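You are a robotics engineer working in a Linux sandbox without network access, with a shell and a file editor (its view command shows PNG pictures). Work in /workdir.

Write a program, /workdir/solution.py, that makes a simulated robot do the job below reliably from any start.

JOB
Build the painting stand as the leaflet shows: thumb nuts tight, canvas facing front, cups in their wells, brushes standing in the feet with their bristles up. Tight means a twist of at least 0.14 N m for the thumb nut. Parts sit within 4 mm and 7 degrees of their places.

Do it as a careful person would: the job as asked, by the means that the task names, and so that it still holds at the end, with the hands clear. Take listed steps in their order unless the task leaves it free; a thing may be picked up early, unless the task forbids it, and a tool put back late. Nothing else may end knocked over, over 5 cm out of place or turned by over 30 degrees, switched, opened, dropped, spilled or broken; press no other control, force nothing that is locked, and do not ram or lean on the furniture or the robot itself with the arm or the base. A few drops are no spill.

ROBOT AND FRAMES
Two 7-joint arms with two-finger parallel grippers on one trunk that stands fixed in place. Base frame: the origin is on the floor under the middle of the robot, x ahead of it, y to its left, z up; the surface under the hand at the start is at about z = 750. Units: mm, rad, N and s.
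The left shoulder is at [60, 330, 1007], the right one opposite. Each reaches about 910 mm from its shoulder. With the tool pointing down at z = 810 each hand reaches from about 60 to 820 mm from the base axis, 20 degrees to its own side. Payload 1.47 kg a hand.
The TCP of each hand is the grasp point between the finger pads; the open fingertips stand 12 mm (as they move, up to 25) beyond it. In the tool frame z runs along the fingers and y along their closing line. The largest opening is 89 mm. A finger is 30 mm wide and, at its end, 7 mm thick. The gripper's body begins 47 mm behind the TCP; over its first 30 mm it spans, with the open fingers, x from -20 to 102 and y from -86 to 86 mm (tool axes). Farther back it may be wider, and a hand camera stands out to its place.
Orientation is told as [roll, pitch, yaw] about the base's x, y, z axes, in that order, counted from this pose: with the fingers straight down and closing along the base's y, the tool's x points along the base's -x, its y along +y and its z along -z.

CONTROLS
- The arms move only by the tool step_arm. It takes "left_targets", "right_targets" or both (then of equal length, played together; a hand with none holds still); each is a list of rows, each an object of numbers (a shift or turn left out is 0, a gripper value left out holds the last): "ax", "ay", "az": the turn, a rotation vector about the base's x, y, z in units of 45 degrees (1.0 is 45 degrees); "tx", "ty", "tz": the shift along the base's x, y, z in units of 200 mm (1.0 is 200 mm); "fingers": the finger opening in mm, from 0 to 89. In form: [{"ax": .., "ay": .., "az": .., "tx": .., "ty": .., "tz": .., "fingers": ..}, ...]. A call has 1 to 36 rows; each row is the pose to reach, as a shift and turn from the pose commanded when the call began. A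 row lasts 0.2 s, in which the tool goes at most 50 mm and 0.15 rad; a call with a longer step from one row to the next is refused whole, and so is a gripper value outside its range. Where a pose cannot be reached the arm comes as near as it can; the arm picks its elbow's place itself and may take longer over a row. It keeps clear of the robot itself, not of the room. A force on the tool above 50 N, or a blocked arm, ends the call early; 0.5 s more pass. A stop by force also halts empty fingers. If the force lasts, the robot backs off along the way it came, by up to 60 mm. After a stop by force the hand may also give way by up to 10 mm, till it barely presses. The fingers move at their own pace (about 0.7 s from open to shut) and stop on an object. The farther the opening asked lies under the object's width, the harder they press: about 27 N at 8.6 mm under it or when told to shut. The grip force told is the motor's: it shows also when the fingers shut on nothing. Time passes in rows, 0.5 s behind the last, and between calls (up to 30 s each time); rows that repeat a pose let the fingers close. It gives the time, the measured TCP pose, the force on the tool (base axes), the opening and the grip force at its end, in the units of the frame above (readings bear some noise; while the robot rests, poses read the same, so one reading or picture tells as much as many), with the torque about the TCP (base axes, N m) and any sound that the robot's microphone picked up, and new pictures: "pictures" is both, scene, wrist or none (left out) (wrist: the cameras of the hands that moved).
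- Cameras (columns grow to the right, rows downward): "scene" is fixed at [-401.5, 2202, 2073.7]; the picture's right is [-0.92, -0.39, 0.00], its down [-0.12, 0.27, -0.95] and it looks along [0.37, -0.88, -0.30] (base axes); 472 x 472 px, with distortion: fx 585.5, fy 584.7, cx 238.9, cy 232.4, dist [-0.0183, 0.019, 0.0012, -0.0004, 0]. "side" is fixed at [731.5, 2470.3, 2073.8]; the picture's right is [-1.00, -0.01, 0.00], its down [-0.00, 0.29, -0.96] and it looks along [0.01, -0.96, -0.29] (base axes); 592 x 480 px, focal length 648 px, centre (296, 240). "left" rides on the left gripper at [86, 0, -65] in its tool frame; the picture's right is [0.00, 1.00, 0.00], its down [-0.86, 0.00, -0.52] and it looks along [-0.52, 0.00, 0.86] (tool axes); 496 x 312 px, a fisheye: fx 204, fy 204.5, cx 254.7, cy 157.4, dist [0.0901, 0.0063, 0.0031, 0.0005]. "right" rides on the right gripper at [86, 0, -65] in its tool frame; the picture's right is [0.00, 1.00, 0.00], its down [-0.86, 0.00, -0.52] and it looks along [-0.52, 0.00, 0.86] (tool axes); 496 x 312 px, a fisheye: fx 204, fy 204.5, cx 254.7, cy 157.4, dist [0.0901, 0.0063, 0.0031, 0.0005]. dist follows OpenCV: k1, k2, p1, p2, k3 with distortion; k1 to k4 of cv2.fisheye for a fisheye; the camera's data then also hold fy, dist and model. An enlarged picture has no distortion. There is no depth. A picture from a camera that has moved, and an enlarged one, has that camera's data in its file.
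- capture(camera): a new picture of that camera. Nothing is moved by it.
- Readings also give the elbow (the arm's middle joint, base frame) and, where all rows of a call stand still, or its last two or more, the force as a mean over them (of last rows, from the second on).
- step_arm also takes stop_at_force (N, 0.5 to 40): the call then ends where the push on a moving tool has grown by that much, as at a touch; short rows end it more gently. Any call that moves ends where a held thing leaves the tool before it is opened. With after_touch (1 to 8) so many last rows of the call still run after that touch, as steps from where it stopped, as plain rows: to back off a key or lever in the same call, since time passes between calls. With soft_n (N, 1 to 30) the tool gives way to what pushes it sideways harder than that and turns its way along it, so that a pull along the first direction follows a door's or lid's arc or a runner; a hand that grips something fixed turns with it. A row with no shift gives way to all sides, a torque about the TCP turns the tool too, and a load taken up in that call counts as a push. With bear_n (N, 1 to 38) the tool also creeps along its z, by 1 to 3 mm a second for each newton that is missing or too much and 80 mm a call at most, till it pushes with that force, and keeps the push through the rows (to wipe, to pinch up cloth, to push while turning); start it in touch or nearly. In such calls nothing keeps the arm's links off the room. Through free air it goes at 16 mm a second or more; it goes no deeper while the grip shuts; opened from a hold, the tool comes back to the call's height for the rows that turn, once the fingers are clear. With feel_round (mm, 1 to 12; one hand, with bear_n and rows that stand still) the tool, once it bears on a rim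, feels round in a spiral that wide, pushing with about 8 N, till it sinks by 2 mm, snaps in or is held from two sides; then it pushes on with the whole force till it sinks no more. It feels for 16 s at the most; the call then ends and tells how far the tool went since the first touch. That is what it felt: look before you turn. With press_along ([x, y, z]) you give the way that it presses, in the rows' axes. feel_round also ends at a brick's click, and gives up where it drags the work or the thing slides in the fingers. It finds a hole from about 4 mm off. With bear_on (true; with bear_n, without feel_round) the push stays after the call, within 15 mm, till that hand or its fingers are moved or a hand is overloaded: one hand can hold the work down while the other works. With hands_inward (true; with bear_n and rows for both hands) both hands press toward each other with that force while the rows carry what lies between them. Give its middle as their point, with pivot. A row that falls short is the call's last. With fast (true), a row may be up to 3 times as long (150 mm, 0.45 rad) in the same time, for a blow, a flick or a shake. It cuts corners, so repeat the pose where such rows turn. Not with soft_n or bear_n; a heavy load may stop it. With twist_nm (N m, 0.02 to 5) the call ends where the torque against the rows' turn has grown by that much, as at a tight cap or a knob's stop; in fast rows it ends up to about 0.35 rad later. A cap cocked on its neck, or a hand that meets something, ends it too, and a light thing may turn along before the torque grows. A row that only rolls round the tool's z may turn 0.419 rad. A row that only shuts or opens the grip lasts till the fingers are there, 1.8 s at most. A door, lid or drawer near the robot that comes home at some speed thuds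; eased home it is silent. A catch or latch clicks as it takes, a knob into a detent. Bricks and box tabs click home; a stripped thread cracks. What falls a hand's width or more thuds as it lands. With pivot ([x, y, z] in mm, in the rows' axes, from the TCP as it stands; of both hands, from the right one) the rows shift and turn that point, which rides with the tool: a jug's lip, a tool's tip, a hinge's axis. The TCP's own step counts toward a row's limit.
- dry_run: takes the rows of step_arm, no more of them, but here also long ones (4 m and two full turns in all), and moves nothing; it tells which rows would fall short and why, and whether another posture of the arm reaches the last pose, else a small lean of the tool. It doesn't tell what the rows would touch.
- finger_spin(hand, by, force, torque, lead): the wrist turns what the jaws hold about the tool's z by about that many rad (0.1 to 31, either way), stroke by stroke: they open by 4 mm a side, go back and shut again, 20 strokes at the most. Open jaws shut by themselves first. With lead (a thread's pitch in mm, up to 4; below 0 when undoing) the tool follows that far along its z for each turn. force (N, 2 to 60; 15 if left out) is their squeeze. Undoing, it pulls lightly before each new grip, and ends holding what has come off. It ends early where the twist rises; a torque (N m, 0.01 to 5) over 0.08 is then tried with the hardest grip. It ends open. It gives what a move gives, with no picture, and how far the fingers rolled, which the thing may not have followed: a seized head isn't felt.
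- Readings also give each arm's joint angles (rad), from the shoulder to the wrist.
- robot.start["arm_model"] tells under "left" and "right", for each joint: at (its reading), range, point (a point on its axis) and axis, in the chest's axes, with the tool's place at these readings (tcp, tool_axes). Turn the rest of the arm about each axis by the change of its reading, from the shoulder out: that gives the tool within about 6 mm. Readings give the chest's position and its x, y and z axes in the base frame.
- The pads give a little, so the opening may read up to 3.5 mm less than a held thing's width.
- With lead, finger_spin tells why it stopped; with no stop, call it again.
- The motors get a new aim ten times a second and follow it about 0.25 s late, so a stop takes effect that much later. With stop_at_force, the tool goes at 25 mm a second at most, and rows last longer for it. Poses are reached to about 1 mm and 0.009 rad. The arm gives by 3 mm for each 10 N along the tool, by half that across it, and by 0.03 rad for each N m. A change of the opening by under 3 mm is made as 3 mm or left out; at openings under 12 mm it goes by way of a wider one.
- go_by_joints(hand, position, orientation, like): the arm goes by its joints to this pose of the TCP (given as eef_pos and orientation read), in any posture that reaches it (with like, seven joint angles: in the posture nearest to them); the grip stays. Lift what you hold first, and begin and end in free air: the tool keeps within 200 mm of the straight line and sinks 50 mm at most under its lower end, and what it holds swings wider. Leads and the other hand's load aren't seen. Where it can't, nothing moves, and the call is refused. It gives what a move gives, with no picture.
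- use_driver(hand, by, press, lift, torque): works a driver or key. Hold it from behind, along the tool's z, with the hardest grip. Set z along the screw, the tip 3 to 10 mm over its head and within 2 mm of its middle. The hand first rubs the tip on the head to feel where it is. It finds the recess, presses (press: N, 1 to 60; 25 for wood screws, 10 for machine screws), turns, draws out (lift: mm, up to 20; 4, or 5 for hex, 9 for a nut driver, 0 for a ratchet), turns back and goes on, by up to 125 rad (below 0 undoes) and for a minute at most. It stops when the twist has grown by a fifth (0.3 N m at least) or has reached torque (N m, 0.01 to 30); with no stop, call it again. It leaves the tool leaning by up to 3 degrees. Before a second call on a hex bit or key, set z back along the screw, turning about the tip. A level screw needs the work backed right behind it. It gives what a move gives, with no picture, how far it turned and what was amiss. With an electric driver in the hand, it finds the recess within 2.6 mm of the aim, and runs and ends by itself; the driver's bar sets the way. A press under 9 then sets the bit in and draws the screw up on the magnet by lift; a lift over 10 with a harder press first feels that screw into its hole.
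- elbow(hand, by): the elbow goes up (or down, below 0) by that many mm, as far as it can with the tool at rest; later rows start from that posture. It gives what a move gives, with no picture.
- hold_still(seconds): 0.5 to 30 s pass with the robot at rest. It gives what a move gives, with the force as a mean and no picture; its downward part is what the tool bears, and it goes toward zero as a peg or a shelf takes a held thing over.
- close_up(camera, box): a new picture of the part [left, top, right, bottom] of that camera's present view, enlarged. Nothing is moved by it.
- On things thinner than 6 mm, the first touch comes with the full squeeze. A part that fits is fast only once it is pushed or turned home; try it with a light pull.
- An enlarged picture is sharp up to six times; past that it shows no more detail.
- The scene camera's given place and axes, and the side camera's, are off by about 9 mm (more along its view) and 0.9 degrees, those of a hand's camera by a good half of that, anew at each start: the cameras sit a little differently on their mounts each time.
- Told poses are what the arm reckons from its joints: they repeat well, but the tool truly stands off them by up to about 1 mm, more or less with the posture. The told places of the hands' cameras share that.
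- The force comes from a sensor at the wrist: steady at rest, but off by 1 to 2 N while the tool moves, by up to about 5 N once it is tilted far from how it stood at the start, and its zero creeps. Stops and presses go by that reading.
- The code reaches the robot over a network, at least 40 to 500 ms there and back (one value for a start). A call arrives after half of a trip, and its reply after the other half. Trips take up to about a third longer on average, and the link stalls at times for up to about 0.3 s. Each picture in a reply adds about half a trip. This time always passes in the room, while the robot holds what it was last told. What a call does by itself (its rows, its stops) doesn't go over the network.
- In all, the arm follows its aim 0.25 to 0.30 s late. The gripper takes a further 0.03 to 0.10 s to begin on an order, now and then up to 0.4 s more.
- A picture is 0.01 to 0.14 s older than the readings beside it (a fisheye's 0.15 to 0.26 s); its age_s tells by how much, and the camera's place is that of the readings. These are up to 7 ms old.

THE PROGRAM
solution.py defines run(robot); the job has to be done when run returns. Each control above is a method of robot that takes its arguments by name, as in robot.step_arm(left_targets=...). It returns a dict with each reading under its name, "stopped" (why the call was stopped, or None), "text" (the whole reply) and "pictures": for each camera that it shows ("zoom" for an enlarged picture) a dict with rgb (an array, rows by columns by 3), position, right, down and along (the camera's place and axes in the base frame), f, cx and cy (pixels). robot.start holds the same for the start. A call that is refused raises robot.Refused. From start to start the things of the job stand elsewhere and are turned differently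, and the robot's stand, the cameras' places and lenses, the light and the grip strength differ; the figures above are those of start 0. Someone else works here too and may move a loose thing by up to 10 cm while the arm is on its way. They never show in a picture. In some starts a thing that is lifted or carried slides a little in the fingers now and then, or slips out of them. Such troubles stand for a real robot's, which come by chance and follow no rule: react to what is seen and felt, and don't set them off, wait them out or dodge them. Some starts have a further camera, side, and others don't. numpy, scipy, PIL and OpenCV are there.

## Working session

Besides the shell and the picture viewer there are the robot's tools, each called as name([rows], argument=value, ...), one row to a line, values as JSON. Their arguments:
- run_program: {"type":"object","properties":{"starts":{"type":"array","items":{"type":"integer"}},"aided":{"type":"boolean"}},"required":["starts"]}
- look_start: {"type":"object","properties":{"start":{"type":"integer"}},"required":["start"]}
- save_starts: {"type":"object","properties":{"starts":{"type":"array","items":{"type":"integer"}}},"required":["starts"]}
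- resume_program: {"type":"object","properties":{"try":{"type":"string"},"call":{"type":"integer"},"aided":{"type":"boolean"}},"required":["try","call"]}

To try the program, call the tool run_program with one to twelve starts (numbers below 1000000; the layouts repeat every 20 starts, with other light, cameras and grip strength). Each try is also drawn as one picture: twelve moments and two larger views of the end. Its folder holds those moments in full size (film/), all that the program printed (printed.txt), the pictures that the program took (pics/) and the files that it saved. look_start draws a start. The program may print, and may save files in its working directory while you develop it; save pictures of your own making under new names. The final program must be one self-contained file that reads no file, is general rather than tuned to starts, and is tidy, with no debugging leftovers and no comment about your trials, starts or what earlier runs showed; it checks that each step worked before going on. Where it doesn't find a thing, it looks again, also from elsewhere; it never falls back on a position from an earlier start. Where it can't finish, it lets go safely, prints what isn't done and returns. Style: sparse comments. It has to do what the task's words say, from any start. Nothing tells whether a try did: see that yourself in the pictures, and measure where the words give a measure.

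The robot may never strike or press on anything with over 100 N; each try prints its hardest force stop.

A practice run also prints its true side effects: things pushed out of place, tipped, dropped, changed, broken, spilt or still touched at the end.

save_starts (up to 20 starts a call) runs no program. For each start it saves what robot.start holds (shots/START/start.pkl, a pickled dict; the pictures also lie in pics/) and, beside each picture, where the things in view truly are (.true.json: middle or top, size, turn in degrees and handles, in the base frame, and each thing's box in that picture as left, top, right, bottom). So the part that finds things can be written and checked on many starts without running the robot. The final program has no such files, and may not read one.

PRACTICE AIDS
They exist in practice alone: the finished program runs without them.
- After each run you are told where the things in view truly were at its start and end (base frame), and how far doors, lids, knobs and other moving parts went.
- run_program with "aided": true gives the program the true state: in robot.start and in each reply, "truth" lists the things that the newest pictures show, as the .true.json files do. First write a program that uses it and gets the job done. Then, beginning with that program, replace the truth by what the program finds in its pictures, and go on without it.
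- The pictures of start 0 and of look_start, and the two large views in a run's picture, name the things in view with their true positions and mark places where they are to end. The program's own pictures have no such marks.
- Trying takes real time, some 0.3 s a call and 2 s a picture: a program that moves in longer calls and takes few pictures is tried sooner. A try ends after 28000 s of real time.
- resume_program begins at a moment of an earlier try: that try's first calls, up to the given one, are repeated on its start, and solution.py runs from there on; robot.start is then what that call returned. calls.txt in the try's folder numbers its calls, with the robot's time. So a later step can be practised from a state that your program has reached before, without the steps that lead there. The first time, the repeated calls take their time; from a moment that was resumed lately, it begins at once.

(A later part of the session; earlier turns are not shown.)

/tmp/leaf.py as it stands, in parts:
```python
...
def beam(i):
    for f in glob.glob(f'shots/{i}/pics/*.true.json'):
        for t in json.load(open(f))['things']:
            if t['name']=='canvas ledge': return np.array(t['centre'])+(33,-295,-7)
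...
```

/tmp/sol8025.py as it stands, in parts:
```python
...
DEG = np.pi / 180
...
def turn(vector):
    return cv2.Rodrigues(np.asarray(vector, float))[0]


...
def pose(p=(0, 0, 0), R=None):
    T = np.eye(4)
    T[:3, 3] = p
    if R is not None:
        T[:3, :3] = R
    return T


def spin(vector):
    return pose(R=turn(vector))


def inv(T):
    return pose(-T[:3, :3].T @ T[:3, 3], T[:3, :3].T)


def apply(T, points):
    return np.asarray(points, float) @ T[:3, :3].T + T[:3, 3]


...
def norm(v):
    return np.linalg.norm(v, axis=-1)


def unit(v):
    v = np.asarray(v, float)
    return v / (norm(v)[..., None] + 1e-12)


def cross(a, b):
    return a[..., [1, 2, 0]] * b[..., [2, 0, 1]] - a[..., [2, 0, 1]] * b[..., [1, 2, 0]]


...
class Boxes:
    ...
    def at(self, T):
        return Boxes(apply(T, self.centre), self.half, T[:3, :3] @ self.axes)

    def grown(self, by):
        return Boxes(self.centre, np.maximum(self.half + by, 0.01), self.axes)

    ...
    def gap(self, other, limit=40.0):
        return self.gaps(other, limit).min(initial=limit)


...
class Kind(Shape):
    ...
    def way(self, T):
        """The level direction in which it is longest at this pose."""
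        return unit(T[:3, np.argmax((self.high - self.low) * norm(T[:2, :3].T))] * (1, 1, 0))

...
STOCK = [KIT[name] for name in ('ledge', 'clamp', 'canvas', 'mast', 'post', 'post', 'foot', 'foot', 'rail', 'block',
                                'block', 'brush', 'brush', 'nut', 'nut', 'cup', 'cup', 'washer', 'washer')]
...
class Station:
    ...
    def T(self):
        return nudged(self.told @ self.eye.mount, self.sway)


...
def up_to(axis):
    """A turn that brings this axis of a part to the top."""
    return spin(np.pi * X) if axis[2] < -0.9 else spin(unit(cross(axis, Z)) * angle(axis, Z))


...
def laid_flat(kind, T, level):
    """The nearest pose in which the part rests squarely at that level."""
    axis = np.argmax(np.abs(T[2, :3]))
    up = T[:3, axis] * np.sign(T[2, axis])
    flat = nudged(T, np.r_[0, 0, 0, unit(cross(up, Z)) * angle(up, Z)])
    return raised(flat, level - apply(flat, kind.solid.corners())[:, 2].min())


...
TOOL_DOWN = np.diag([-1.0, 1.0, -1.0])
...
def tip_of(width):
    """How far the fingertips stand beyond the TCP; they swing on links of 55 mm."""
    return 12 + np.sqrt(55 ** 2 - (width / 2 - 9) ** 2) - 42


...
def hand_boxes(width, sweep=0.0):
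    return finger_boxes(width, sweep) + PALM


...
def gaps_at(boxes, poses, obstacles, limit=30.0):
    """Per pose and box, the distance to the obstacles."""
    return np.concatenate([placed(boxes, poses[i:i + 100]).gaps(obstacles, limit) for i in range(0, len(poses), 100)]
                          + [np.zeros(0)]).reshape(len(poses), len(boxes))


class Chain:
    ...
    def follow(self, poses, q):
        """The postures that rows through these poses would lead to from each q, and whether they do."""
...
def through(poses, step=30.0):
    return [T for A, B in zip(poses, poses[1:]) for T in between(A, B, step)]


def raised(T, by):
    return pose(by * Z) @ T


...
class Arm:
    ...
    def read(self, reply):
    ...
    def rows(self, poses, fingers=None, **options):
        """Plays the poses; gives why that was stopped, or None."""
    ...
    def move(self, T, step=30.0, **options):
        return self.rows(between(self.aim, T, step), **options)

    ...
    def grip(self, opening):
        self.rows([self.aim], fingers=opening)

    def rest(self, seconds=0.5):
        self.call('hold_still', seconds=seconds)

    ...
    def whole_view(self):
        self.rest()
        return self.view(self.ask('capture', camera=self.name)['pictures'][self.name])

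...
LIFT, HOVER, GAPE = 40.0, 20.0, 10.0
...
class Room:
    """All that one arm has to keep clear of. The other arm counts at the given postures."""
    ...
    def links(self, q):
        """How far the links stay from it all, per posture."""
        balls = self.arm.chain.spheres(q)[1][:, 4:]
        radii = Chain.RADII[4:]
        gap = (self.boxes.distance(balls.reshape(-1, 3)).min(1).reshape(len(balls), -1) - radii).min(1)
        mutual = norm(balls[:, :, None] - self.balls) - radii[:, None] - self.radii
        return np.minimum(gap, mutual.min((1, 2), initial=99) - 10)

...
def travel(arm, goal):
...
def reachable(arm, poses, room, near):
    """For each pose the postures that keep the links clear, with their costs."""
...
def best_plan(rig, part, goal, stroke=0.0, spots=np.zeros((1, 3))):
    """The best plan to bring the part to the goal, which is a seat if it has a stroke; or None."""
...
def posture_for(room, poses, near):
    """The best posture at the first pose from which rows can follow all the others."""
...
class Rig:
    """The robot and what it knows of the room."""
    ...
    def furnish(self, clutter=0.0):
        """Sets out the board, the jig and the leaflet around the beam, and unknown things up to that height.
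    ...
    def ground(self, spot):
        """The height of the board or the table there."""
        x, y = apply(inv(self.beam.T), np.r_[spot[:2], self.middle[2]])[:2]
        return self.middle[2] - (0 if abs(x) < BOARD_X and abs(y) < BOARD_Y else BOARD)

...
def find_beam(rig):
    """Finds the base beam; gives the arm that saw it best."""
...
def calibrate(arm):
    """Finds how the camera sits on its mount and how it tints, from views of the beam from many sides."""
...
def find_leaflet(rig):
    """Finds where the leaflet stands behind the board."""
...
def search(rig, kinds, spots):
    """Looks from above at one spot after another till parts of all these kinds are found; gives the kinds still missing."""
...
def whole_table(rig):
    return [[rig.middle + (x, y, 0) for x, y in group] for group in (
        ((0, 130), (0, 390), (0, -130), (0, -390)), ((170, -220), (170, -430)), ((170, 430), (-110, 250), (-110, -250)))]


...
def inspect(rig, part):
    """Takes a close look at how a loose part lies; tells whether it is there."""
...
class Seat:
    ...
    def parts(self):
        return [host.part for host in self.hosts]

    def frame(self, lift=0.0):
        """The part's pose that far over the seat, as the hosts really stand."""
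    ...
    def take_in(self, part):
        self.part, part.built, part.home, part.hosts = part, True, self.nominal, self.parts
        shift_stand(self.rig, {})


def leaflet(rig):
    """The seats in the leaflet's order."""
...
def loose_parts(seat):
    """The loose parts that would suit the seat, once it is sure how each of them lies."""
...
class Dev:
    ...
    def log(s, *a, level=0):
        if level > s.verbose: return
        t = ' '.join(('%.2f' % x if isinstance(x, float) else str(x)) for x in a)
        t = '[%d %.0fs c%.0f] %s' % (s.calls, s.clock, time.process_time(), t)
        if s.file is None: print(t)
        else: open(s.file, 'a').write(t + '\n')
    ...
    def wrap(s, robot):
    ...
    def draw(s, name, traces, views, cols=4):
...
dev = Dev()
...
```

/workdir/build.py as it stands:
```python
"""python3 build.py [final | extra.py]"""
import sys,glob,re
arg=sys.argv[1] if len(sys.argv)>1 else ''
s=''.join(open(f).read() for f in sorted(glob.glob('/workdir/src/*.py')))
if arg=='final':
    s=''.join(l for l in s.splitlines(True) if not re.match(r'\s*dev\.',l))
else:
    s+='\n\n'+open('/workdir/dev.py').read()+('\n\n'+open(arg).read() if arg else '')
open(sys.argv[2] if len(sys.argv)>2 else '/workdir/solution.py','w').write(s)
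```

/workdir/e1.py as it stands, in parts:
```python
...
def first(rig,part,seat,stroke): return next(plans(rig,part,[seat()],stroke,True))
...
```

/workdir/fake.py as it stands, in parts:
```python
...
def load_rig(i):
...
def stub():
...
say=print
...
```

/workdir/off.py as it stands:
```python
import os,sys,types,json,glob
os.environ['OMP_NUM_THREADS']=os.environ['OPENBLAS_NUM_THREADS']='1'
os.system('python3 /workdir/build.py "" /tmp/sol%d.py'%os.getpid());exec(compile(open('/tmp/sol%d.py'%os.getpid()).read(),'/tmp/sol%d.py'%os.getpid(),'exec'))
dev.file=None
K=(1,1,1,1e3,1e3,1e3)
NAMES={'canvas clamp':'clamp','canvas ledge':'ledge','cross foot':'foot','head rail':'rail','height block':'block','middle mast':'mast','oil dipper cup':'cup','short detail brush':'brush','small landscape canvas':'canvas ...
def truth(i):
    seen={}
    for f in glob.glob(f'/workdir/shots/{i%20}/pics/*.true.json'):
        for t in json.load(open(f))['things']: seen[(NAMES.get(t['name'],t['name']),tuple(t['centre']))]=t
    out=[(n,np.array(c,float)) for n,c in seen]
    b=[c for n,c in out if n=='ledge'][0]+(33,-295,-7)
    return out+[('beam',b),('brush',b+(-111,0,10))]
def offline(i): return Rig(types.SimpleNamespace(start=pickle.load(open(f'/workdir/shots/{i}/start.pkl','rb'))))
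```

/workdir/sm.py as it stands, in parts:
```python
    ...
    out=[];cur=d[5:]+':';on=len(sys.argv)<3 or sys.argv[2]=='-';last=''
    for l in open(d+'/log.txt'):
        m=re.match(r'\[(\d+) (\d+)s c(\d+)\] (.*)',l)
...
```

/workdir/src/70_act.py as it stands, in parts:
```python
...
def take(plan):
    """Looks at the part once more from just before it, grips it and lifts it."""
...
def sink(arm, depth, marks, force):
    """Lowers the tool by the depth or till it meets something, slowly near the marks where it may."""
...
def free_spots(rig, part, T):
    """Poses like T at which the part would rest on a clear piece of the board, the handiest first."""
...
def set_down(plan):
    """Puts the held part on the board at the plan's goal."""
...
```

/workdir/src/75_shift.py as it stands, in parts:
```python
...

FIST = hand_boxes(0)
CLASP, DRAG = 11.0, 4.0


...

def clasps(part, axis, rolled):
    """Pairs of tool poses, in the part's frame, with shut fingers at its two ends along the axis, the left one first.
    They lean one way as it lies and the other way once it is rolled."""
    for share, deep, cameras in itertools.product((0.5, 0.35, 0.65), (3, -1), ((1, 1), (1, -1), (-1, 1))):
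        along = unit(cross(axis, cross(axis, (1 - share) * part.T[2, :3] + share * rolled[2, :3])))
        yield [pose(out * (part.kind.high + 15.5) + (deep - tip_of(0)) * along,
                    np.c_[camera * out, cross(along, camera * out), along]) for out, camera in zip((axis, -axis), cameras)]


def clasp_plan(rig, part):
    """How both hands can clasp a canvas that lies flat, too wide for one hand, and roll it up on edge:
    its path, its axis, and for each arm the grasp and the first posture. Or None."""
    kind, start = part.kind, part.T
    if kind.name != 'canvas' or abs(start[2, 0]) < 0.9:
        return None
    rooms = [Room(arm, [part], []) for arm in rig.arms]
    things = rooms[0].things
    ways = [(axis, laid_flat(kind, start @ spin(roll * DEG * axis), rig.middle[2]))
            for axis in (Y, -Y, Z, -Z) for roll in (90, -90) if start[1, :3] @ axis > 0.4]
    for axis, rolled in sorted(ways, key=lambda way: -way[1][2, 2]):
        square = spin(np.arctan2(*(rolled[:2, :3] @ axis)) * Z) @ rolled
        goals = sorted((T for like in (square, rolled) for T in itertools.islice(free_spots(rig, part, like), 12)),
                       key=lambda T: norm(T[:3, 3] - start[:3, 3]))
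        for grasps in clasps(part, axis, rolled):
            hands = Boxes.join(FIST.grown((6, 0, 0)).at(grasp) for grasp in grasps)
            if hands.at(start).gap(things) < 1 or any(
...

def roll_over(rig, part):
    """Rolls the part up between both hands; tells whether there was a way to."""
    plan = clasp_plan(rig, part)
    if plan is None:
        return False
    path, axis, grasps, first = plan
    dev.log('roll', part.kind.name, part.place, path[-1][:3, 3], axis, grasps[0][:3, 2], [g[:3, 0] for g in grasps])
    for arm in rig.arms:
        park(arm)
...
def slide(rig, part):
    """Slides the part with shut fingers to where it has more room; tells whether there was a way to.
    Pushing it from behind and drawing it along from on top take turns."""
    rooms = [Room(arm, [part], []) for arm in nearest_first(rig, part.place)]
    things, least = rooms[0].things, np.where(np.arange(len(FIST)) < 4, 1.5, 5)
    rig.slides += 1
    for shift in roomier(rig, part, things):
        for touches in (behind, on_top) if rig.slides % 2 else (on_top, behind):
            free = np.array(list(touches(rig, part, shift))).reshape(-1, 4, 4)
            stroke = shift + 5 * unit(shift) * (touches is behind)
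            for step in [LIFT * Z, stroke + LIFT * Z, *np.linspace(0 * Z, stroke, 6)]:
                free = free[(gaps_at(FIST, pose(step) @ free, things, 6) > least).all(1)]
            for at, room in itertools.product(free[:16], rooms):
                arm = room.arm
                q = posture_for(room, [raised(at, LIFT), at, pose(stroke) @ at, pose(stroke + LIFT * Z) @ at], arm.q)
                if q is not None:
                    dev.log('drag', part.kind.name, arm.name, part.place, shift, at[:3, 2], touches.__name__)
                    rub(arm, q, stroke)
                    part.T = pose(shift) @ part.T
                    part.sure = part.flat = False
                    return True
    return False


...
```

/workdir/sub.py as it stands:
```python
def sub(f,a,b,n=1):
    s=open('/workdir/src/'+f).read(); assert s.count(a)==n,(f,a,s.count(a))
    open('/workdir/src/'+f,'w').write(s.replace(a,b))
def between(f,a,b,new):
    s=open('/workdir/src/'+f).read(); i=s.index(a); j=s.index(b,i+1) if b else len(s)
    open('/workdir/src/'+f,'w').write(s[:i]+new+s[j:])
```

```bash
cd /workdir && cat > /tmp/e.py <<'E'
from sub import *
between('75_shift.py','def clasps(part','def roll_over(','''def clasps(room, part, out, path):
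    """Grasps, with their postures all along the path, that put shut fingers against the end of the part that faces out.
    They lean one way as it lies and the other way once it is rolled."""
    frames = np.array(through([raised(part.T, LIFT), part.T, *path, raised(path[-1], 2 * LIFT)]))
    for share, camera in itertools.product((0.35, 0.2, 0.5, 0.65, 0.05), (1, -1)):
        along = unit(cross(out, cross(out, (1 - share) * part.T[2, :3] + share * path[-1][2, :3])))
        grasp = pose(out * (part.kind.high + 15.5) + (2 - tip_of(0)) * along, np.c_[camera * out, cross(along, camera * out), along])
        poses = frames @ grasp
        if (gaps_at(FIST.grown((6, 0, 0)), poses, room.things, 6) > FIST_ROOM).all():
            q = posture_for(room, [poses[0], *poses], room.arm.q)
            if q is not None:
                yield grasp, room.arm.chain.follow(poses, q[None])[0][0]


def clasp_plan(rig, part):
    """How both hands can clasp a canvas that lies flat, too wide for one hand, and roll it up on edge:
    its path, its axis, and for each arm the grasp and the first posture. Or None."""
    kind, start = part.kind, part.T
    if kind.name != 'canvas' or abs(start[2, 0]) < 0.9:
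        return None
    rooms = [Room(arm, [part], []) for arm in rig.arms]
    ways = [(axis, laid_flat(kind, start @ spin(roll * DEG * axis), rig.ground(part.place)))
            for axis in (Y, -Y, Z, -Z) for roll in (90, -90) if start[1, :3] @ axis > 0.3]
    for axis, rolled in sorted(ways, key=lambda way: -way[1][2, 2]):
        square = spin(np.arctan2(*(rolled[:2, :3] @ axis)) * Z) @ rolled
        for goal, lift in itertools.product([rolled, *itertools.islice(free_spots(rig, part, square), 5)], (60, 150)):
            path = through([start, raised(start, lift), raised(goal, lift), raised(goal, 0.5)], 45)
            if len(path) > 30 or gaps_at(kind.solid, np.array(path), rooms[0].things, 2).min() < 1:
                continue
            left, right = (list(itertools.islice(clasps(room, part, room.arm.side * axis, path), 3)) for room in rooms)
            for (a, p), (b, q) in itertools.product(left, right):
                if FIST.at(a).gap(FIST.at(b)) > 10 and all(
                        Room(rig.arms[0], [part], [q[k]]).links(p[k, None])[0] > 8 for k in range(0, len(p), 3)):
                    return path, axis, (a, b), (p[0], q[0])
    return None


''')
sub('75_shift.py','FIST = hand_boxes(0)\n','FIST = hand_boxes(0)\nFIST_ROOM = np.where(np.arange(len(FIST)) < 4, 1.5, 5)\n')
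sub('75_shift.py','''    things, least = rooms[0].things, np.where(np.arange(len(FIST)) < 4, 1.5, 5)
''','''    things = rooms[0].things
''')
sub('75_shift.py','things, 6) > least).all(1)]','things, 6) > FIST_ROOM).all(1)]')
E
PYTHONPATH=. python3 /tmp/e.py; cat sub.py; (timeout 560 python3 t_drop.py 3 4 canvas > f1.txt 2>&1 & timeout 560 python3 t_drop.py 9 4 canvas > f2.txt 2>&1; wait); cat f1.txt f2.txt
```

```text
def sub(f,a,b,n=1):
    s=open('/workdir/src/'+f).read(); assert s.count(a)==n,(f,a,s.count(a))
    open('/workdir/src/'+f,'w').write(s.replace(a,b))
def between(f,a,b,new):
    s=open('/workdir/src/'+f).read(); i=s.index(a); j=s.index(b,i+1) if b else len(s)
    open('/workdir/src/'+f,'w').write(s[:i]+new+s[j:])
3 canvas [1, 0, 0] [-39, -245] -3 FAIL <the canvas can not be gripped where it lies> <the canvas can not be gripped where it lies> 34s
3 canvas [1, 0, 0] [-29, -278] 1 FAIL <the canvas can not be gripped where it lies> <the canvas can not be gripped where it lies> 17s
3 canvas [1, 0, 0] [-41, -251] 1 FAIL <the canvas can not be gripped where it lies> <the canvas can not be gripped where it lies> 43s
3 canvas [1, 0, 0] [-36, -302] -4 FAIL drag[ 0. 50.]on_top <the canvas can not be gripped where it lies> <the canvas can not be gripped where it lies> 87s
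3 canvas [-1, 0, 0] [-30, -211] -4 FAIL drag[ -6. -24.]on_top drag[ -0. -25.]behind <the canvas can not be gripped where it lies> <the canvas can not be gripped where it lies> 63s
3 canvas [-1, 0, 0] [-29, -267] -1 FAIL <the canvas can not be gripped where it lies> <the canvas can not be gripped where it lies> 51s
3 canvas [-1, 0, 0] [-47, -291] -6 FAIL <the canvas can not be gripped where it lies> <the canvas can not be gripped where it lies> 61s
3 canvas [-1, 0, 0] [-40, -252] -5 FAIL <the canvas can not be gripped where it lies> <the canvas can not be gripped where it lies> 35s
9 canvas [1, 0, 0] [-38, -218] 2 FAIL drag[ -0. -50.]on_top roll <the right arm finds no free way> <the right arm finds no free way> <the right arm finds no free way> <the right arm finds no free way> <the canvas could not be built in: th 67s
Traceback (most recent call last):
  File "/workdir/t_drop.py", line 18, in <module>
    for a in rig.arms: a.load=None;park(a)
                                   ~~~~^^^
  File "/tmp/sol8068.py", line 1616, in park
    travel(arm, q.reshape(-1, 7)[(cost + 2 * strides(q, arm.q)).argmin()])
    ~~~~~~^^^^^^^^^^^^^^^^^^^^^^^^^^^^^^^^^^^^^^^^^^^^^^^^^^^^^^^^^^^^^^^^
  File "/tmp/sol8068.py", line 1306, in travel
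    raise NoWay(f'the {arm.name} arm finds no free way')
NoWay: the left arm finds no free way
```

```bash
cd /workdir && cat > t_p.py <<'E'
exec(open('fake.py').read().split("if __name__")[0])
rig=load_rig(int(sys.argv[1]));stub()
for seat in leaflet(rig):
    part=[p for p in rig.parts if p.kind is seat.kind and not p.built][0]
    if seat.kind.name=='canvas': break
    part.T=seat.frame();seat.take_in(part)
kind=part.kind
say(rig.middle,[(p.kind.name,(p.place-rig.middle)[:2].round().tolist()) for p in rig.parts if not p.built])
rooms=[Room(arm,[part],[]) for arm in rig.arms];things=rooms[0].things
for xy in ((-39,-245),):
  start=part.T=laid_flat(part.kind,pose(rig.middle+(*xy,0))@up_to(X),rig.middle[2])
  for roll in (90,-90):
    axis=Y;goal=laid_flat(kind,start@spin(roll*DEG*axis),rig.middle[2]);lift=60
    path = through([start, raised(start, lift), raised(goal, lift), raised(goal, 0.5)], 45)
    frames = np.array(through([raised(part.T, LIFT), part.T, *path, raised(path[-1], 2 * LIFT)]))
    for room in rooms:
      out=room.arm.side*axis
      for share, camera in itertools.product((0.35, 0.2, 0.5, 0.65, 0.05), (1, -1)):
        along = unit(cross(out, cross(out, (1 - share) * part.T[2, :3] + share * path[-1][2, :3])))
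        grasp = pose(out * (part.kind.high + 15.5) + (2 - tip_of(0)) * along, np.c_[camera * out, cross(along, camera * out), along])
        poses = frames @ grasp
        g=(gaps_at(FIST.grown((6, 0, 0)), poses, room.things, 6) - FIST_ROOM)
        q,c=reachable(room.arm,poses[0][None],room,room.arm.q);q=q[np.isfinite(c)]
        r='none'
        if len(q):
            p,good=room.arm.chain.follow(poses,q);L=room.links(p.reshape(-1,7)).reshape(len(q),-1).min(1)
            r=(len(q),int(good.sum()),int((L>8).sum()),reachable(room.arm,poses[-4][None],room,room.arm.q)[1].min().round(1))
        say(roll,room.arm.name,share,camera,poses[0][:3,2].round(1),poses[-1][:3,2].round(1),'gap',g.min().round(1),np.unravel_index(g.argmin(),g.shape)[0],np.unravel_index(g.argmin(),g.shape)[1],r)
E
python3 t_p.py 3
```

```text
[524.02  70.63 762.18] [('clamp', [50.0, -250.0]), ('canvas', [113.0, -250.0]), ('mast', [36.0, 290.0]), ('rail', [-170.0, 318.0]), ('brush', [-112.0, -0.0]), ('brush', [113.0, 0.0]), ('nut', [-116.0, -311.0]), ('cup', [27.0, -385.0]), ('cup', [97.0, -384.0]), ('washer', [-105.0, -175.0]), ('nut', [-104.0, 448.0]), ('washer', [-103.0, -232.0])]
90 left 0.35 1 [ 0.5  0.  -0.9] [-0.9  0.  -0.5] gap -23.2 10 11 (6, 0, 1, np.float64(inf))
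90 left 0.35 -1 [ 0.5  0.  -0.9] [-0.9  0.  -0.5] gap -2.6 18 8 (12, 0, 0, np.float64(inf))
90 left 0.2 1 [ 0.2  0.  -1. ] [-1.   0.  -0.2] gap -23.2 8 11 (10, 0, 0, np.float64(inf))
90 left 0.2 -1 [ 0.2  0.  -1. ] [-1.   0.  -0.2] gap -2.3 18 8 (12, 0, 0, np.float64(inf))
90 left 0.5 1 [ 0.7  0.  -0.7] [-0.7  0.  -0.7] gap -23.2 12 11 (10, 0, 0, np.float64(inf))
90 left 0.5 -1 [ 0.7  0.  -0.7] [-0.7  0.  -0.7] gap -1.6 1 7 (11, 0, 7, np.float64(inf))
90 left 0.65 1 [ 0.9  0.  -0.5] [-0.5  0.  -0.9] gap -23.2 15 11 (3, 0, 0, np.float64(0.7))
90 left 0.65 -1 [ 0.9  0.  -0.5] [-0.5  0.  -0.9] gap -9.6 1 8 (7, 7, 7, np.float64(0.8))
90 left 0.05 1 [ 0.1  0.  -1. ] [-1.   0.  -0.1] gap -23.2 6 11 (11, 0, 0, np.float64(inf))
90 left 0.05 -1 [ 0.1  0.  -1. ] [-1.   0.  -0.1] gap -16.8 18 8 (9, 0, 0, np.float64(inf))
90 right 0.35 1 [ 0.5  0.  -0.9] [-0.9  0.  -0.5] gap 1.0 0 4 (14, 1, 14, np.float64(1.1))
90 right 0.35 -1 [ 0.5  0.  -0.9] [-0.9  0.  -0.5] gap 1.0 0 4 (17, 6, 17, np.float64(1.1))
90 right 0.2 1 [ 0.2  0.  -1. ] [-1.   0.  -0.2] gap -3.7 18 9 (12, 0, 12, np.float64(inf))
90 right 0.2 -1 [ 0.2  0.  -1. ] [-1.   0.  -0.2] gap -9.6 18 9 (13, 0, 13, np.float64(inf))
90 right 0.5 1 [ 0.7  0.  -0.7] [-0.7  0.  -0.7] gap -4.9 1 7 (11, 0, 11, np.float64(0.2))
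90 right 0.5 -1 [ 0.7  0.  -0.7] [-0.7  0.  -0.7] gap -4.9 1 6 (12, 5, 12, np.float64(0.2))
90 right 0.65 1 [ 0.9  0.  -0.5] [-0.5  0.  -0.9] gap -19.6 1 8 (5, 0, 5, np.float64(0.1))
90 right 0.65 -1 [ 0.9  0.  -0.5] [-0.5  0.  -0.9] gap -19.6 1 8 (5, 4, 5, np.float64(0.1))
90 right 0.05 1 [ 0.1  0.  -1. ] [-1.   0.  -0.1] gap -16.8 18 8 (12, 0, 12, np.float64(inf))
90 right 0.05 -1 [ 0.1  0.  -1. ] [-1.   0.  -0.1] gap -16.8 18 8 (11, 0, 10, np.float64(inf))
-90 left 0.35 1 [-0.5  0.  -0.9] [ 0.9  0.  -0.5] gap -23.2 4 11 (13, 0, 0, np.float64(0.3))
-90 left 0.35 -1 [-0.5  0.  -0.9] [ 0.9  0.  -0.5] gap -7.5 1 8 (9, 9, 0, np.float64(0.2))
-90 left 0.2 1 [-0.2  0.  -1. ] [ 1.   0.  -0.2] gap -18.9 1 11 (13, 0, 0, np.float64(0.8))
-90 left 0.2 -1 [-0.2  0.  -1. ] [ 1.   0.  -0.2] gap -7.5 1 8 (10, 9, 0, np.float64(0.6))
-90 left 0.5 1 [-0.7  0.  -0.7] [ 0.7  0.  -0.7] gap -23.2 7 11 none
-90 left 0.5 -1 [-0.7  0.  -0.7] [ 0.7  0.  -0.7] gap -7.5 1 8 none
-90 left 0.65 1 [-0.9  0.  -0.5] [ 0.5  0.  -0.9] gap -24.4 1 8 none
-90 left 0.65 -1 [-0.9  0.  -0.5] [ 0.5  0.  -0.9] gap -24.4 1 8 none
-90 left 0.05 1 [-0.1  0.  -1. ] [ 1.   0.  -0.1] gap -10.8 18 8 (11, 0, 0, np.float64(inf))
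-90 left 0.05 -1 [-0.1  0.  -1. ] [ 1.   0.  -0.1] gap -10.8 18 8 (9, 9, 0, np.float64(4.0))
-90 right 0.35 1 [-0.5  0.  -0.9] [ 0.9  0.  -0.5] gap 1.0 0 4 (12, 0, 11, np.float64(2.7))
-90 right 0.35 -1 [-0.5  0.  -0.9] [ 0.9  0.  -0.5] gap 1.0 0 4 (12, 6, 7, np.float64(2.7))
-90 right 0.2 1 [-0.2  0.  -1. ] [ 1.   0.  -0.2] gap -3.4 18 8 (12, 0, 0, np.float64(3.6))
-90 right 0.2 -1 [-0.2  0.  -1. ] [ 1.   0.  -0.2] gap -3.4 18 8 (11, 0, 11, np.float64(3.6))
-90 right 0.5 1 [-0.7  0.  -0.7] [ 0.7  0.  -0.7] gap -4.6 1 6 (12, 0, 12, np.float64(1.8))
-90 right 0.5 -1 [-0.7  0.  -0.7] [ 0.7  0.  -0.7] gap -4.6 1 7 (12, 1, 12, np.float64(1.8))
-90 right 0.65 1 [-0.9  0.  -0.5] [ 0.5  0.  -0.9] gap -24.4 1 8 (12, 12, 12, np.float64(4.3))
-90 right 0.65 -1 [-0.9  0.  -0.5] [ 0.5  0.  -0.9] gap -24.4 1 8 (12, 12, 12, np.float64(3.2))
-90 right 0.05 1 [-0.1  0.  -1. ] [ 1.   0.  -0.1] gap -17.8 18 8 (11, 0, 0, np.float64(3.2))
-90 right 0.05 -1 [-0.1  0.  -1. ] [ 1.   0.  -0.1] gap -17.8 18 8 (11, 0, 11, np.float64(3.2))
```

```bash
cd /workdir && grep -H "TROUBLE" runs/01[5-8]_start*/log.txt | sed 's/runs\///; s/\/log.txt//' | cut -c1-150
```

```text
015_start0:[81 163s c38] TROUBLE left foot the foot lies askew
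015_start0:[349 622s c67] TROUBLE ledge the left arm was stopped on its way
015_start0:[617 985s c87] TROUBLE clamp the clamp does not go in
015_start0:[885 1326s c117] TROUBLE clamp the clamp does not go in
015_start0:[1044 1548s c148] TROUBLE clamp the clamp does not go in
015_start0:[1183 1767s c186] TROUBLE clamp the clamp does not go in
015_start0:[1312 1965s c216] TROUBLE clamp the clamp does not go in
015_start0:[1331 2008s c218] TROUBLE clamp the clamp lies askew
015_start0:[1381 2102s c225] TROUBLE rail the rail is not where it was
015_start0:[1547 2310s c234] TROUBLE rail the rail does not go in
015_start0:[1700 2506s c242] TROUBLE rail the rail does not go in
015_start0:[1886 2767s c268] TROUBLE rail the rail does not sit in its place
015_start0:[1909 2800s c293] TROUBLE rail the rail can not be gripped where it lies
015_start0:[1917 2843s c316] TROUBLE rail the rail can not be gripped where it lies
015_start0:[1921 2870s c338] TROUBLE rail the rail can not be gripped where it lies
015_start0:[1925 2898s c358] TROUBLE rail the rail can not be gripped where it lies
015_start10:[558 678s c87] TROUBLE clamp the clamp does not go in
015_start10:[787 889s c112] TROUBLE clamp the clamp does not go in
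015_start10:[945 1035s c123] TROUBLE clamp the clamp does not go in
015_start10:[1105 1173s c132] TROUBLE clamp the clamp does not go in
015_start10:[1125 1203s c134] TROUBLE clamp the clamp is not where it was
015_start10:[1291 1345s c146] TROUBLE clamp the clamp does not go in
015_start10:[1430 1478s c154] TROUBLE clamp the clamp does not go in
015_start10:[1681 1703s c184] TROUBLE clamp the clamp does not go in
015_start3:[599 673s c103] TROUBLE clamp the clamp does not go in
015_start3:[716 782s c110] TROUBLE clamp the clamp does not go in
015_start3:[879 908s c120] TROUBLE clamp the clamp does not go in
015_start3:[1013 1027s c127] TROUBLE clamp the clamp does not go in
015_start3:[1175 1158s c137] TROUBLE clamp the clamp does not go in
015_start3:[1305 1267s c144] TROUBLE clamp the clamp does not go in
015_start3:[1442 1370s c150] TROUBLE clamp the clamp does not go in
015_start3:[1589 1491s c158] TROUBLE clamp the clamp does not go in
015_start7:[256 291s c64] TROUBLE left block the block lies askew
015_start7:[266 311s c69] TROUBLE left block the block lies askew
015_start7:[587 618s c98] TROUBLE clamp the clamp does not go in
015_start7:[733 726s c105] TROUBLE clamp the clamp does not go in
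015_start7:[864 831s c113] TROUBLE clamp the clamp does not go in
015_start7:[1208 1083s c143] TROUBLE clamp the clamp does not go in
015_start7:[1452 1265s c181] TROUBLE clamp the clamp does not go in
015_start7:[1671 1438s c197] TROUBLE rail the rail does not go in
015_start7:[1826 1547s c205] TROUBLE rail the rail does not go in
015_start7:[1954 1641s c211] TROUBLE rail the rail does not go in
015_start7:[2112 1783s c241] TROUBLE rail the rail does not go in
015_start7:[2259 1887s c249] TROUBLE rail the rail does not go in
015_start7:[2401 1985s c255] TROUBLE rail the rail does not go in
015_start7:[2507 2070s c260] TROUBLE rail the rail does not go in
015_start7:[2628 2164s c266] TROUBLE rail the rail does not go in
016_start11:[637 842s c103] TROUBLE left washer the washer has slid too far in the fingers
016_start11:[665 878s c105] TROUBLE left washer the washer has slid too far in the fingers
016_start11:[679 897s c139] TROUBLE left washer the washer can not be gripped where it lies
016_start11:[689 941s c175] TROUBLE right washer the washer can not be gripped where it lies
016_start11:[696 980s c213] TROUBLE right washer the washer can not be gripped where it lies
016_start11:[703 1018s c250] TROUBLE right washer the washer can not be gripped where it lies
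016_start11:[938 1611s c290] TROUBLE right brush the left arm finds no free way
016_start11:[938 1611s c292] TROUBLE right brush the left arm finds no free way
016_start11:[938 1611s c294] TROUBLE right brush the left arm finds no free way
016_start3:[807 892s c111] TROUBLE left washer the washer has slid too far in the fingers
016_start3:[836 926s c113] TROUBLE left washer the washer has slid too far in the fingers
016_start3:[850 944s c147] TROUBLE left washer the washer can not be gripped where it lies
016_start3:[859 987s c182] TROUBLE right washer the washer can not be gripped where it lies
016_start3:[865 1024s c215] TROUBLE right washer the washer can not be gripped where it lies
016_start3:[871 1060s c248] TROUBLE right washer the washer can not be gripped where it lies
016_start3:[985 1332s c268] TROUBLE right nut no loose nut is to be found
016_start3:[1063 1412s c286] TROUBLE right nut no loose nut is to be found
016_start3:[1141 1492s c303] TROUBLE right nut no loose nut is to be found
016_start6:[191 249s c51] TROUBLE left post the left arm was stopped on its way
016_start6:[267 347s c63] TROUBLE right post the right arm was stopped on its way
016_start6:[367 470s c79] TROUBLE left block the block lies askew
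016_start6:[395 511s c85] TROUBLE left block the block lies askew
016_start6:[687 894s c130] TROUBLE mast the mast is not where it was
016_start6:[763 1004s c141] TROUBLE mast the mast does not sit in its place
016_start6:[964 1304s c260] TROUBLE mast no loose mast is to be found
016_start6:[981 1349s c263] TROUBLE left washer the washer has slid too far in the fingers
016_start6:[1009 1384s c265] TROUBLE left washer the washer has slid too far in the fingers
016_start6:[1023 1402s c301] TROUBLE left washer the washer can not be gripped where it lies
016_start6:[1031 1444s c335] TROUBLE right washer the washer can not be gripped where it lies
016_start6:[1038 1483s c369] TROUBLE right washer the washer can not be gripped where it lies
016_start6:[1046 1526s c403] TROUBLE right washer the washer can not be gripped where it lies
016_start6:[1250 2066s c438] TROUBLE left brush the fingers met something on their way to the brush
016_start6:[1266 2088s c441] TROUBLE left brush the fingers met something on their way to the brush
016_start6:[1324 2173s c449] TROUBLE right brush the fingers met something on their way to the brush
016_start6:[1351 2216s c452] TROUBLE right brush the fingers met something on their way to the brush
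016_start8:[333 427s c61] TROUBLE right block the fingers met something on their way to the block
016_start8:[350 451s c63] TROUBLE right block the right arm was stopped on its way
016_start8:[467 588s c73] TROUBLE ledge the ledge is not between the fingers
016_start8:[645 839s c182] TROUBLE ledge no loose ledge is to be found
016_start8:[722 951s c228] TROUBLE ledge no loose ledge is to be found
016_start8:[785 1045s c233] TROUBLE clamp the clamp does not sit in its place
016_start8:[997 1337s c347] TROUBLE clamp no loose clamp is to be found
016_start8:[1074 1448s c389] TROUBLE clamp no loose clamp is to be found
016_start8:[1136 1536s c394] TROUBLE mast the mast has slid too far in the fingers
016_start8:[1166 1577s c395] TROUBLE mast the mast has slid too far in the fingers
016_start8:[1194 1615s c396] TROUBLE mast the fingers did not close on the mast as they should
016_start8:[1215 1644s c399] TROUBLE left washer the washer has slid too far in the fingers
016_start8:[1244 1681s c401] TROUBLE left washer the washer has slid too far in the fingers
016_start8:[1258 1697s c434] TROUBLE left washer the washer can not be gripped where it lies
016_start8:[1266 1739s c469] TROUBLE right washer the washer can not be gripped where it lies
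016_start8:[1272 1776s c503] TROUBLE right washer the washer can not be gripped where it lies
016_start8:[1278 1813s c537] TROUBLE right washer the washer can not be gripped where it lies
016_start8:[1572 2443s c572] TROUBLE right brush the right brush does not go in
016_start8:[1587 2460s c577] TROUBLE right brush the brush can not be gripped where it lies
016_start8:[1593 2474s c583] TROUBLE right brush the brush can not be gripped where it lies
017_start12:[272 330s c58] TROUBLE right post the left arm was stopped on its way
017_start12:[289 339s c66] TROUBLE right post the post can not be gripped where it lies
017_start12:[296 356s c72] TROUBLE right post the post can not be gripped where it lies
017_start12:[303 370s c78] TROUBLE right post the post can not be gripped where it lies
017_start12:[413 513s c95] TROUBLE left washer the left washer does not sit in its place
017_start12:[463 575s c104] TROUBLE left washer the left washer does not sit in its place
017_start12:[512 639s c112] TROUBLE left washer the left washer does not sit in its place
017_start12:[564 713s c121] TROUBLE left washer the left washer does not sit in its place
017_start12:[725 1046s c139] TROUBLE right brush the right brush does not sit in its place
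017_start13:[174 296s c54] TROUBLE right foot the foot is not between the fingers
017_start13:[544 892s c116] TROUBLE clamp the clamp is not between the fingers
017_start13:[1090 2003s c184] TROUBLE right brush the right brush does not sit in its place
017_start13:[1154 2100s c198] TROUBLE right brush the right brush does not sit in its place
017_start14:[1152 2041s c184] TROUBLE right brush the right brush does not sit in its place
017_start14:[1218 2146s c199] TROUBLE right brush the right brush does not sit in its place
017_start15:[593 735s c84] TROUBLE mast the left arm was stopped on its way
017_start15:[1042 1548s c153] TROUBLE right brush the right brush does not sit in its place
017_start15:[1117 1638s c168] TROUBLE right brush the right brush does not sit in its place
017_start15:[1184 1724s c183] TROUBLE right brush the right brush does not sit in its place
017_start15:[1245 1804s c195] TROUBLE right brush the right brush does not sit in its place
017_start17:[546 762s c84] TROUBLE rail the rail is not between the fingers
017_start17:[761 1046s c106] TROUBLE left nut the nut is not between the fingers
017_start19:[439 547s c86] TROUBLE ledge the ledge is not between the fingers
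017_start19:[1071 1586s c207] TROUBLE right brush the right brush does not sit in its place
017_start19:[1085 1612s c214] TROUBLE right brush the brush is not where it was
017_start19:[1276 1836s c281] TROUBLE right brush no loose brush is to be found
017_start19:[1361 1937s c306] TROUBLE right brush no loose brush is to be found
017_start2:[963 1435s c150] TROUBLE left brush the left brush does not sit in its place
017_start2:[1026 1517s c158] TROUBLE right brush the right brush does not sit in its place
017_start4:[467 557s c76] TROUBLE ledge the ledge is not where it was
017_start5:[170 218s c37] TROUBLE left foot the left foot does not sit in its place
017_start5:[334 397s c51] TROUBLE right post the left arm was stopped on its way
017_start5:[354 414s c68] TROUBLE right post the post can not be gripped where it lies
017_start5:[364 447s c83] TROUBLE right post the post can not be gripped where it lies
017_start5:[371 471s c99] TROUBLE right post the post can not be gripped where it lies
017_start5:[469 606s c115] TROUBLE left washer the left washer does not sit in its place
017_start5:[531 677s c123] TROUBLE left washer the left washer does not sit in its place
017_start5:[545 698s c130] TROUBLE left washer step_arm was refused: row 1 steps farther than a row can; nothing moved
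017_start5:[595 753s c138] TROUBLE left washer the left washer does not sit in its place
017_start5:[731 1027s c150] TROUBLE left brush the left brush does not sit in its place
017_start5:[846 1162s c168] TROUBLE right brush the right brush does not sit in its place
017_start7:[1059 1532s c177] TROUBLE right brush the right brush does not sit in its place
018_start12:[109 158s c38] TROUBLE left foot the foot is not between the fingers
018_start12:[1035 1538s c155] TROUBLE left brush the left brush does not sit in its place
018_start15:[350 436s c57] TROUBLE right block the right arm was stopped on its way
018_start20:[241 304s c47] TROUBLE right post the left arm was stopped on its way
018_start20:[817 972s c107] TROUBLE left nut the right arm was stopped on its way
018_start23:[168 207s c44] TROUBLE right foot the foot is not where it was
018_start28:[387 504s c63] TROUBLE right block the block is not between the fingers
018_start28:[574 714s c116] TROUBLE right block no loose block is to be found
018_start28:[651 797s c132] TROUBLE right block no loose block is to be found
018_start28:[728 880s c147] TROUBLE right block no loose block is to be found
018_start28:[739 902s c148] TROUBLE ledge the ledge is not between the fingers
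018_start28:[772 939s c151] TROUBLE ledge the right arm was stopped on its way
018_start28:[931 1091s c163] TROUBLE ledge the ledge has slid too far in the fingers
018_start28:[1411 1604s c205] TROUBLE right washer the washer is not where it was
018_start38:[688 876s c118] TROUBLE left washer the left washer does not sit in its place
018_start38:[746 954s c128] TROUBLE left washer the left washer does not sit in its place
018_start38:[802 1023s c136] TROUBLE left washer the left washer does not sit in its place
018_start38:[856 1090s c146] TROUBLE left washer the left washer does not sit in its place
018_start38:[911 1160s c156] TROUBLE right washer the right washer does not sit in its place
018_start38:[966 1231s c167] TROUBLE right washer the right washer does not sit in its place
018_start38:[1022 1304s c176] TROUBLE right washer the right washer does not sit in its place
018_start38:[1076 1370s c186] TROUBLE right washer the right washer does not sit in its place
018_start5:[507 588s c72] TROUBLE clamp the clamp is not where it was
018_start5:[932 1342s c126] TROUBLE right cup the right arm was stopped on its way
```

```bash
cd /workdir && cat > h1.py <<'E'
START=int(os.getcwd().split('start')[-1].split('/')[0]) if 'start' in os.getcwd() else -1
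def prelude(robot):
    dev.robot = robot = dev.wrap(robot)
    rig = Rig(robot); first = find_beam(rig); seats = leaflet(rig)
    calibrate(first); calibrate(first.other); find_leaflet(rig); search(rig, STOCK, whole_table(rig)); rig.furnish()
    return rig, seats
def snap(arm,name):
    dev.draw(name,[],[arm.whole_view()])
def go(arm,T):
    q=posture_for(Room(arm),[T,raised(T,5)],arm.q); travel(arm,q)
def run(robot):
    dev.log(os.getcwd())
    rig,seats=prelude(robot)
    part=lambda n:[p for p in rig.parts if p.kind.name==n][0]
    if rig.middle[0]<450:
        seat=[s for s in seats if s.title=='rail'][0]
        seat.is_under=lambda *a:False
        for k in range(4):
            rail=loose_parts(seat)[0]; dev.log('rail',rail.place,rail.T[2,:3],rail.flat)
            plan=best_plan(rig,rail,rail.T)
            if plan: take(plan); set_down(plan); break
            dev.log('slide',slide(rig,rail))
        return
    c=part('canvas'); goal=pose((400,-120,750+50+5))
    plan=best_plan(rig,c,goal); take(plan); arm=plan.arm; travel(arm,plan.put)
    arm.move(pose((400,-120,750+50+6),turn(-0.35*Y))@inv(arm.hold)); arm.grip(89); arm.load=None; arm.move(raised(arm.aim,100))
    c.T=laid_flat(c.kind,pose((360,-120,760),turn(-np.pi/2*Y)),750); c.sure=c.flat=False
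    if not inspect(rig,c):
        rig.parts.remove(c); search(rig,[c.kind],[[np.array([380,-120,762.])]]); c=part('canvas')
    for d,dz,phi in ((50,2,45),(40,2,45)):
        dev.log('canvas',c.place,c.T[2,:3])
        corners=[(sy,sz) for sy in (1,-1) for sz in (1,-1)]
        sy,sz=max(corners,key=lambda s: apply(c.T,(0,75*s[0],50*s[1]))@(1,-1,0))
        A,B=apply(c.T,[(0,sy*(75-d),sz*50),(0,sy*75,sz*(50-d))]); w=norm(A-B); y=unit(A-B); x=cross(y,-Z)
        if x[0]>0: x,y=-x,-y
        out=unit(apply(c.T,(0,75*sy,50*sz))-(A+B)/2); at=pose(np.r_[((A+B)/2+15*out)[:2],750+dz+tip_of(w)],np.c_[x,y,-Z])
        go(arm,raised(at,50)); arm.grip(w+14); arm.move(at,stop_at_force=7)
        for o in (w-3,w-9):
            arm.grip(o); arm.rest(); dev.log('corner',w,o,arm.width,arm.force,dev.text[-330:])
        snap(arm,'pinch')
        arm.move(raised(at,12),4); arm.rest(); dev.log('lift',arm.width,arm.force); snap(arm,'lift')
        arm.move(raised(at,40),4); arm.rest(2); dev.log('lift',arm.width,arm.force); snap(arm,'lift')
        arm.move(raised(at,1),4,stop_at_force=4); arm.grip(89); arm.move(raised(at,60)); inspect(rig,c)
    arm.grip(0); T=pose(apply(rig.beam.T,(15,-40,32+tip_of(0)+20)),TOOL_DOWN); go(arm,raised(T,30)); arm.move(T); arm.rest(); zero=arm.force
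    sink(arm,25,[20],2.5)
    for k in range(4):
        arm.rows(between(arm.aim,pose(5*Y)@arm.aim,1),bear_n=5,press_along=[0,0,-1]); dev.log('rub',arm.T[:3,3],arm.force-zero)
    arm.move(raised(arm.aim,60))
E
python3 build.py h1.py
```

```text
(no output)
```

run_program(starts=[18,9])

```text
start 18: the program ran to its end; ended at 284 s after 162 calls; force stops 0; side effects: none; picture: runs/020_start18/film.png
truly, at the start (base frame, mm): upright post middle [542.0, 309.0, 775.0], turned -92.0 degrees; canvas ledge middle [392.0, 315.0, 769.0], turned -90.0 degrees; canvas clamp middle [442.0, -444.0, 765.0], turned -169.0 degrees; head rail middle [282.0, 223.0, 763.0], turned -90.0 degrees; oil dipper cup middle [520.0, -365.0, 776.0], turned -90.0 degrees; middle mast middle [461.0, 310.0, 773.0], turned 0.0 degrees; cross foot middle [417.0, -230.0, 775.0], turned 0.0 degrees; height block middle [368.0, -351.0, 777.0], turned 99.0 degrees; short detail brush middle [538.0, 20.0, 772.0], turned 180.0 degrees; thick washer middle [320.0, -155.0, 771.0], turned -90.0 degrees; cross foot middle [251.0, -209.0, 763.0], turned -2.0 degrees; upright post middle [502.0, 309.0, 775.0], turned -92.0 degrees; height block middle [295.0, -390.0, 777.0], turned -141.0 degrees; thick washer middle [320.0, -210.0, 771.0], turned -90.0 degrees; small landscape canvas middle [538.0, -230.0, 812.0], turned -90.0 degrees; oil dipper cup middle [450.0, -365.0, 776.0], turned -90.0 degrees
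truly, at the end (base frame, mm): upright post middle [542.0, 309.0, 775.0], turned -93.0 degrees; canvas ledge middle [391.0, 315.0, 769.0], turned -90.0 degrees; canvas clamp middle [442.0, -444.0, 765.0], turned -169.0 degrees; head rail middle [259.0, 242.0, 756.0], turned -87.0 degrees; oil dipper cup middle [520.0, -365.0, 776.0], turned -90.0 degrees; middle mast middle [461.0, 310.0, 773.0], turned 0.0 degrees; cross foot middle [417.0, -230.0, 775.0], turned 0.0 degrees; height block middle [368.0, -351.0, 777.0], turned 99.0 degrees; short detail brush middle [538.0, 20.0, 772.0], turned 180.0 degrees; thick washer middle [320.0, -155.0, 771.0], turned -90.0 degrees; cross foot middle [251.0, -209.0, 763.0], turned -2.0 degrees; upright post middle [502.0, 309.0, 775.0], turned -93.0 degrees; height block middle [295.0, -390.0, 777.0], turned -141.0 degrees; thick washer middle [320.0, -210.0, 771.0], turned -90.0 degrees; small landscape canvas middle [538.0, -230.0, 812.0], turned -90.0 degrees; oil dipper cup middle [450.0, -365.0, 776.0], turned -90.0 degrees

start 9: the program crashed; ended at 185 s after 127 calls; force stops 0; side effects: mini canvas on the floor; picture: runs/020_start9/film.png
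truly, at the start (base frame, mm): upright post middle [742.0, 409.0, 775.0], turned -85.0 degrees; canvas ledge middle [591.0, 415.0, 769.0], turned -90.0 degrees; canvas clamp middle [674.0, -130.0, 769.0], turned -90.0 degrees; head rail middle [520.0, 385.0, 768.0], turned -90.0 degrees; oil dipper cup middle [720.0, -265.0, 776.0], turned -90.0 degrees; middle mast middle [661.0, 410.0, 773.0], turned 0.0 degrees; cross foot middle [617.0, -130.0, 775.0], turned 0.0 degrees; height block middle [577.0, -273.0, 777.0], turned 12.0 degrees; short detail brush middle [738.0, 120.0, 772.0], turned 180.0 degrees; thick washer middle [520.0, -55.0, 771.0], turned -90.0 degrees; cross foot middle [569.0, -130.0, 775.0], turned 0.0 degrees; upright post middle [702.0, 409.0, 775.0], turned -85.0 degrees; height block middle [499.0, -286.0, 777.0], turned -127.0 degrees; thick washer middle [520.0, -110.0, 771.0], turned -90.0 degrees; small landscape canvas middle [738.0, -130.0, 812.0], turned -90.0 degrees; oil dipper cup middle [650.0, -265.0, 776.0], turned -90.0 degrees
truly, at the end (base frame, mm): upright post middle [742.0, 409.0, 775.0], turned -78.0 degrees; canvas ledge middle [591.0, 415.0, 769.0], turned -90.0 degrees; canvas clamp middle [674.0, -130.0, 769.0], turned -90.0 degrees; head rail middle [520.0, 385.0, 768.0], turned -90.0 degrees; oil dipper cup middle [720.0, -265.0, 776.0], turned -90.0 degrees; middle mast middle [661.0, 410.0, 773.0], turned 0.0 degrees; cross foot middle [617.0, -130.0, 775.0], turned 0.0 degrees; height block middle [577.0, -273.0, 777.0], turned 12.0 degrees; short detail brush middle [738.0, 120.0, 772.0], turned 180.0 degrees; thick washer middle [520.0, -55.0, 771.0], turned -90.0 degrees; cross foot middle [569.0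, -130.0, 775.0], turned 0.0 degrees; upright post middle [702.0, 409.0, 775.0], turned -78.0 degrees; height block middle [499.0, -286.0, 777.0], turned -127.0 degrees; thick washer middle [520.0, -110.0, 771.0], turned -90.0 degrees; small landscape canvas middle [394.0, 6.0, 8.0], turned 66.0 degrees; oil dipper cup middle [650.0, -265.0, 776.0], turned -90.0 degrees
Traceback (most recent call last):
  File "solution.py", line 2770, in run
    rig.parts.remove(c); search(rig,[c.kind],[[np.array([380,-120,762.])]]); c=part('canvas')
                                                                               ~~~~^^^^^^^^^^
  File "solution.py", line 2755, in <lambda>
    part=lambda n:[p for p in rig.parts if p.kind.name==n][0]
                  ~~~~~~~~~~~~~~~~~~~~~~~~~~~~~~~~~~~~~~~~^^^
IndexError: list index out of range
```

```bash
cd /workdir && grep -v "found\|calibrat" runs/020_start18/log.txt | cut -c1-200; tail -5 runs/020_start9/log.txt | cut -c1-200; python3 - <<'E'
from PIL import Image
import glob
fs=[f'shots/{i}/pics/000_right.png' for i in range(20)]
M=Image.new('RGB',(496*4,312*5))
for k,f in enumerate(fs): M.paste(Image.open(f).rotate(180),(k%4*496,k//4*312))
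M.save('v/a.png')
E
```

```text
[0 0s c0] /workdir/runs/020_start18
[4 4s c3] beam [(125, [419.0, 18.0, 762.0], 'left')]
[51 78s c7] leaflet [ 2.54 32.48  0.    0.    0.    7.  ] 0.61506784
[88 121s c35] rail [282.76 222.81 762.17] [ 0.72 -0.    0.69] False
[88 121s c37] drag rail right [282.76 222.81 762.17] [-24.15  -6.47   0.  ] [ 0.  0. -1.] behind
[94 171s c37] touched [313.9 230.8 785.7] [0.3 0.1 0.6]
[95 174s c38] dragged [287.  224.1 785.7] [3.9 0.2 4.2]
[97 177s c38] slide True
[105 192s c39] inspect rail [   5.27    5.71   -0.47   17.27 -766.32   46.08] 0.37 inf True
[105 192s c39] search rail [315.14 216.34 761.69]
[121 203s c40] rail [269.5  221.39 755.64] [-0.  0.  1.] True
[121 203s c41] drag rail right [269.5  221.39 755.64] [-12.5   21.65   0.  ] [ 0.  0. -1.] on_top
[128 227s c41] touched [269.3 220.5 785.6] [0.4 0.1 0.6]
[129 229s c41] dragged [257.7 242.  785.6] [ 1.3 -1.6  4.2]
[131 233s c42] slide True
[139 249s c42] inspect rail [ 2.47 -2.78  0.04 -0.   -0.01  6.27] 0.94 inf True
[139 249s c42] rail [259.48 240.26 755.69] [ 0. -0.  1.] True
[145 259s c43] take rail [ 0.46 -1.83  0.14 -0.57 -0.02 -2.64] 0.99
[148 266s c43] down None [ 0.06 -0.04  0.15  0.67 -1.97  2.96] [ 0.4 -0.3  0.3]
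[149 267s c43] gripped 24.00 [0.4 0.1 0. ] [0.02 0.08 0.01]
[150 268s c43] lifted 24.00 [ 0.4 -0.2 -0.1] [ 0.04  0.07 -0.01]
[154 271s c43] measure [0.99] rail [ 0.4  0.3  0.4 -3.3 -0.1  1.6] 0.99 
[162 283s c43] set down [ -0.8    1.69  11.97   0.     0.   -11.43] 0.24
[98 146s c35] take canvas [ 0.88 -0.81  0.3   0.61  0.23 -6.64] 0.74
[101 150s c35] down None [ 0.07 -0.81 -0.23 -0.44 -2.72 -0.57] [ 0.4 -0.8  1.6]
[102 152s c35] gripped 12.90 [ 0.5 -1.5  1.8] [ 0.35 -0.01 -0.05]
[103 154s c35] lifted 12.90 [-0.6 -1.5  0.9] [ 0.36 -0.05  0.09]
[118 176s c36] inspect canvas [ -0.35  -1.1    0.63  -0.24 766.58   0.32] 0.21 inf False
```

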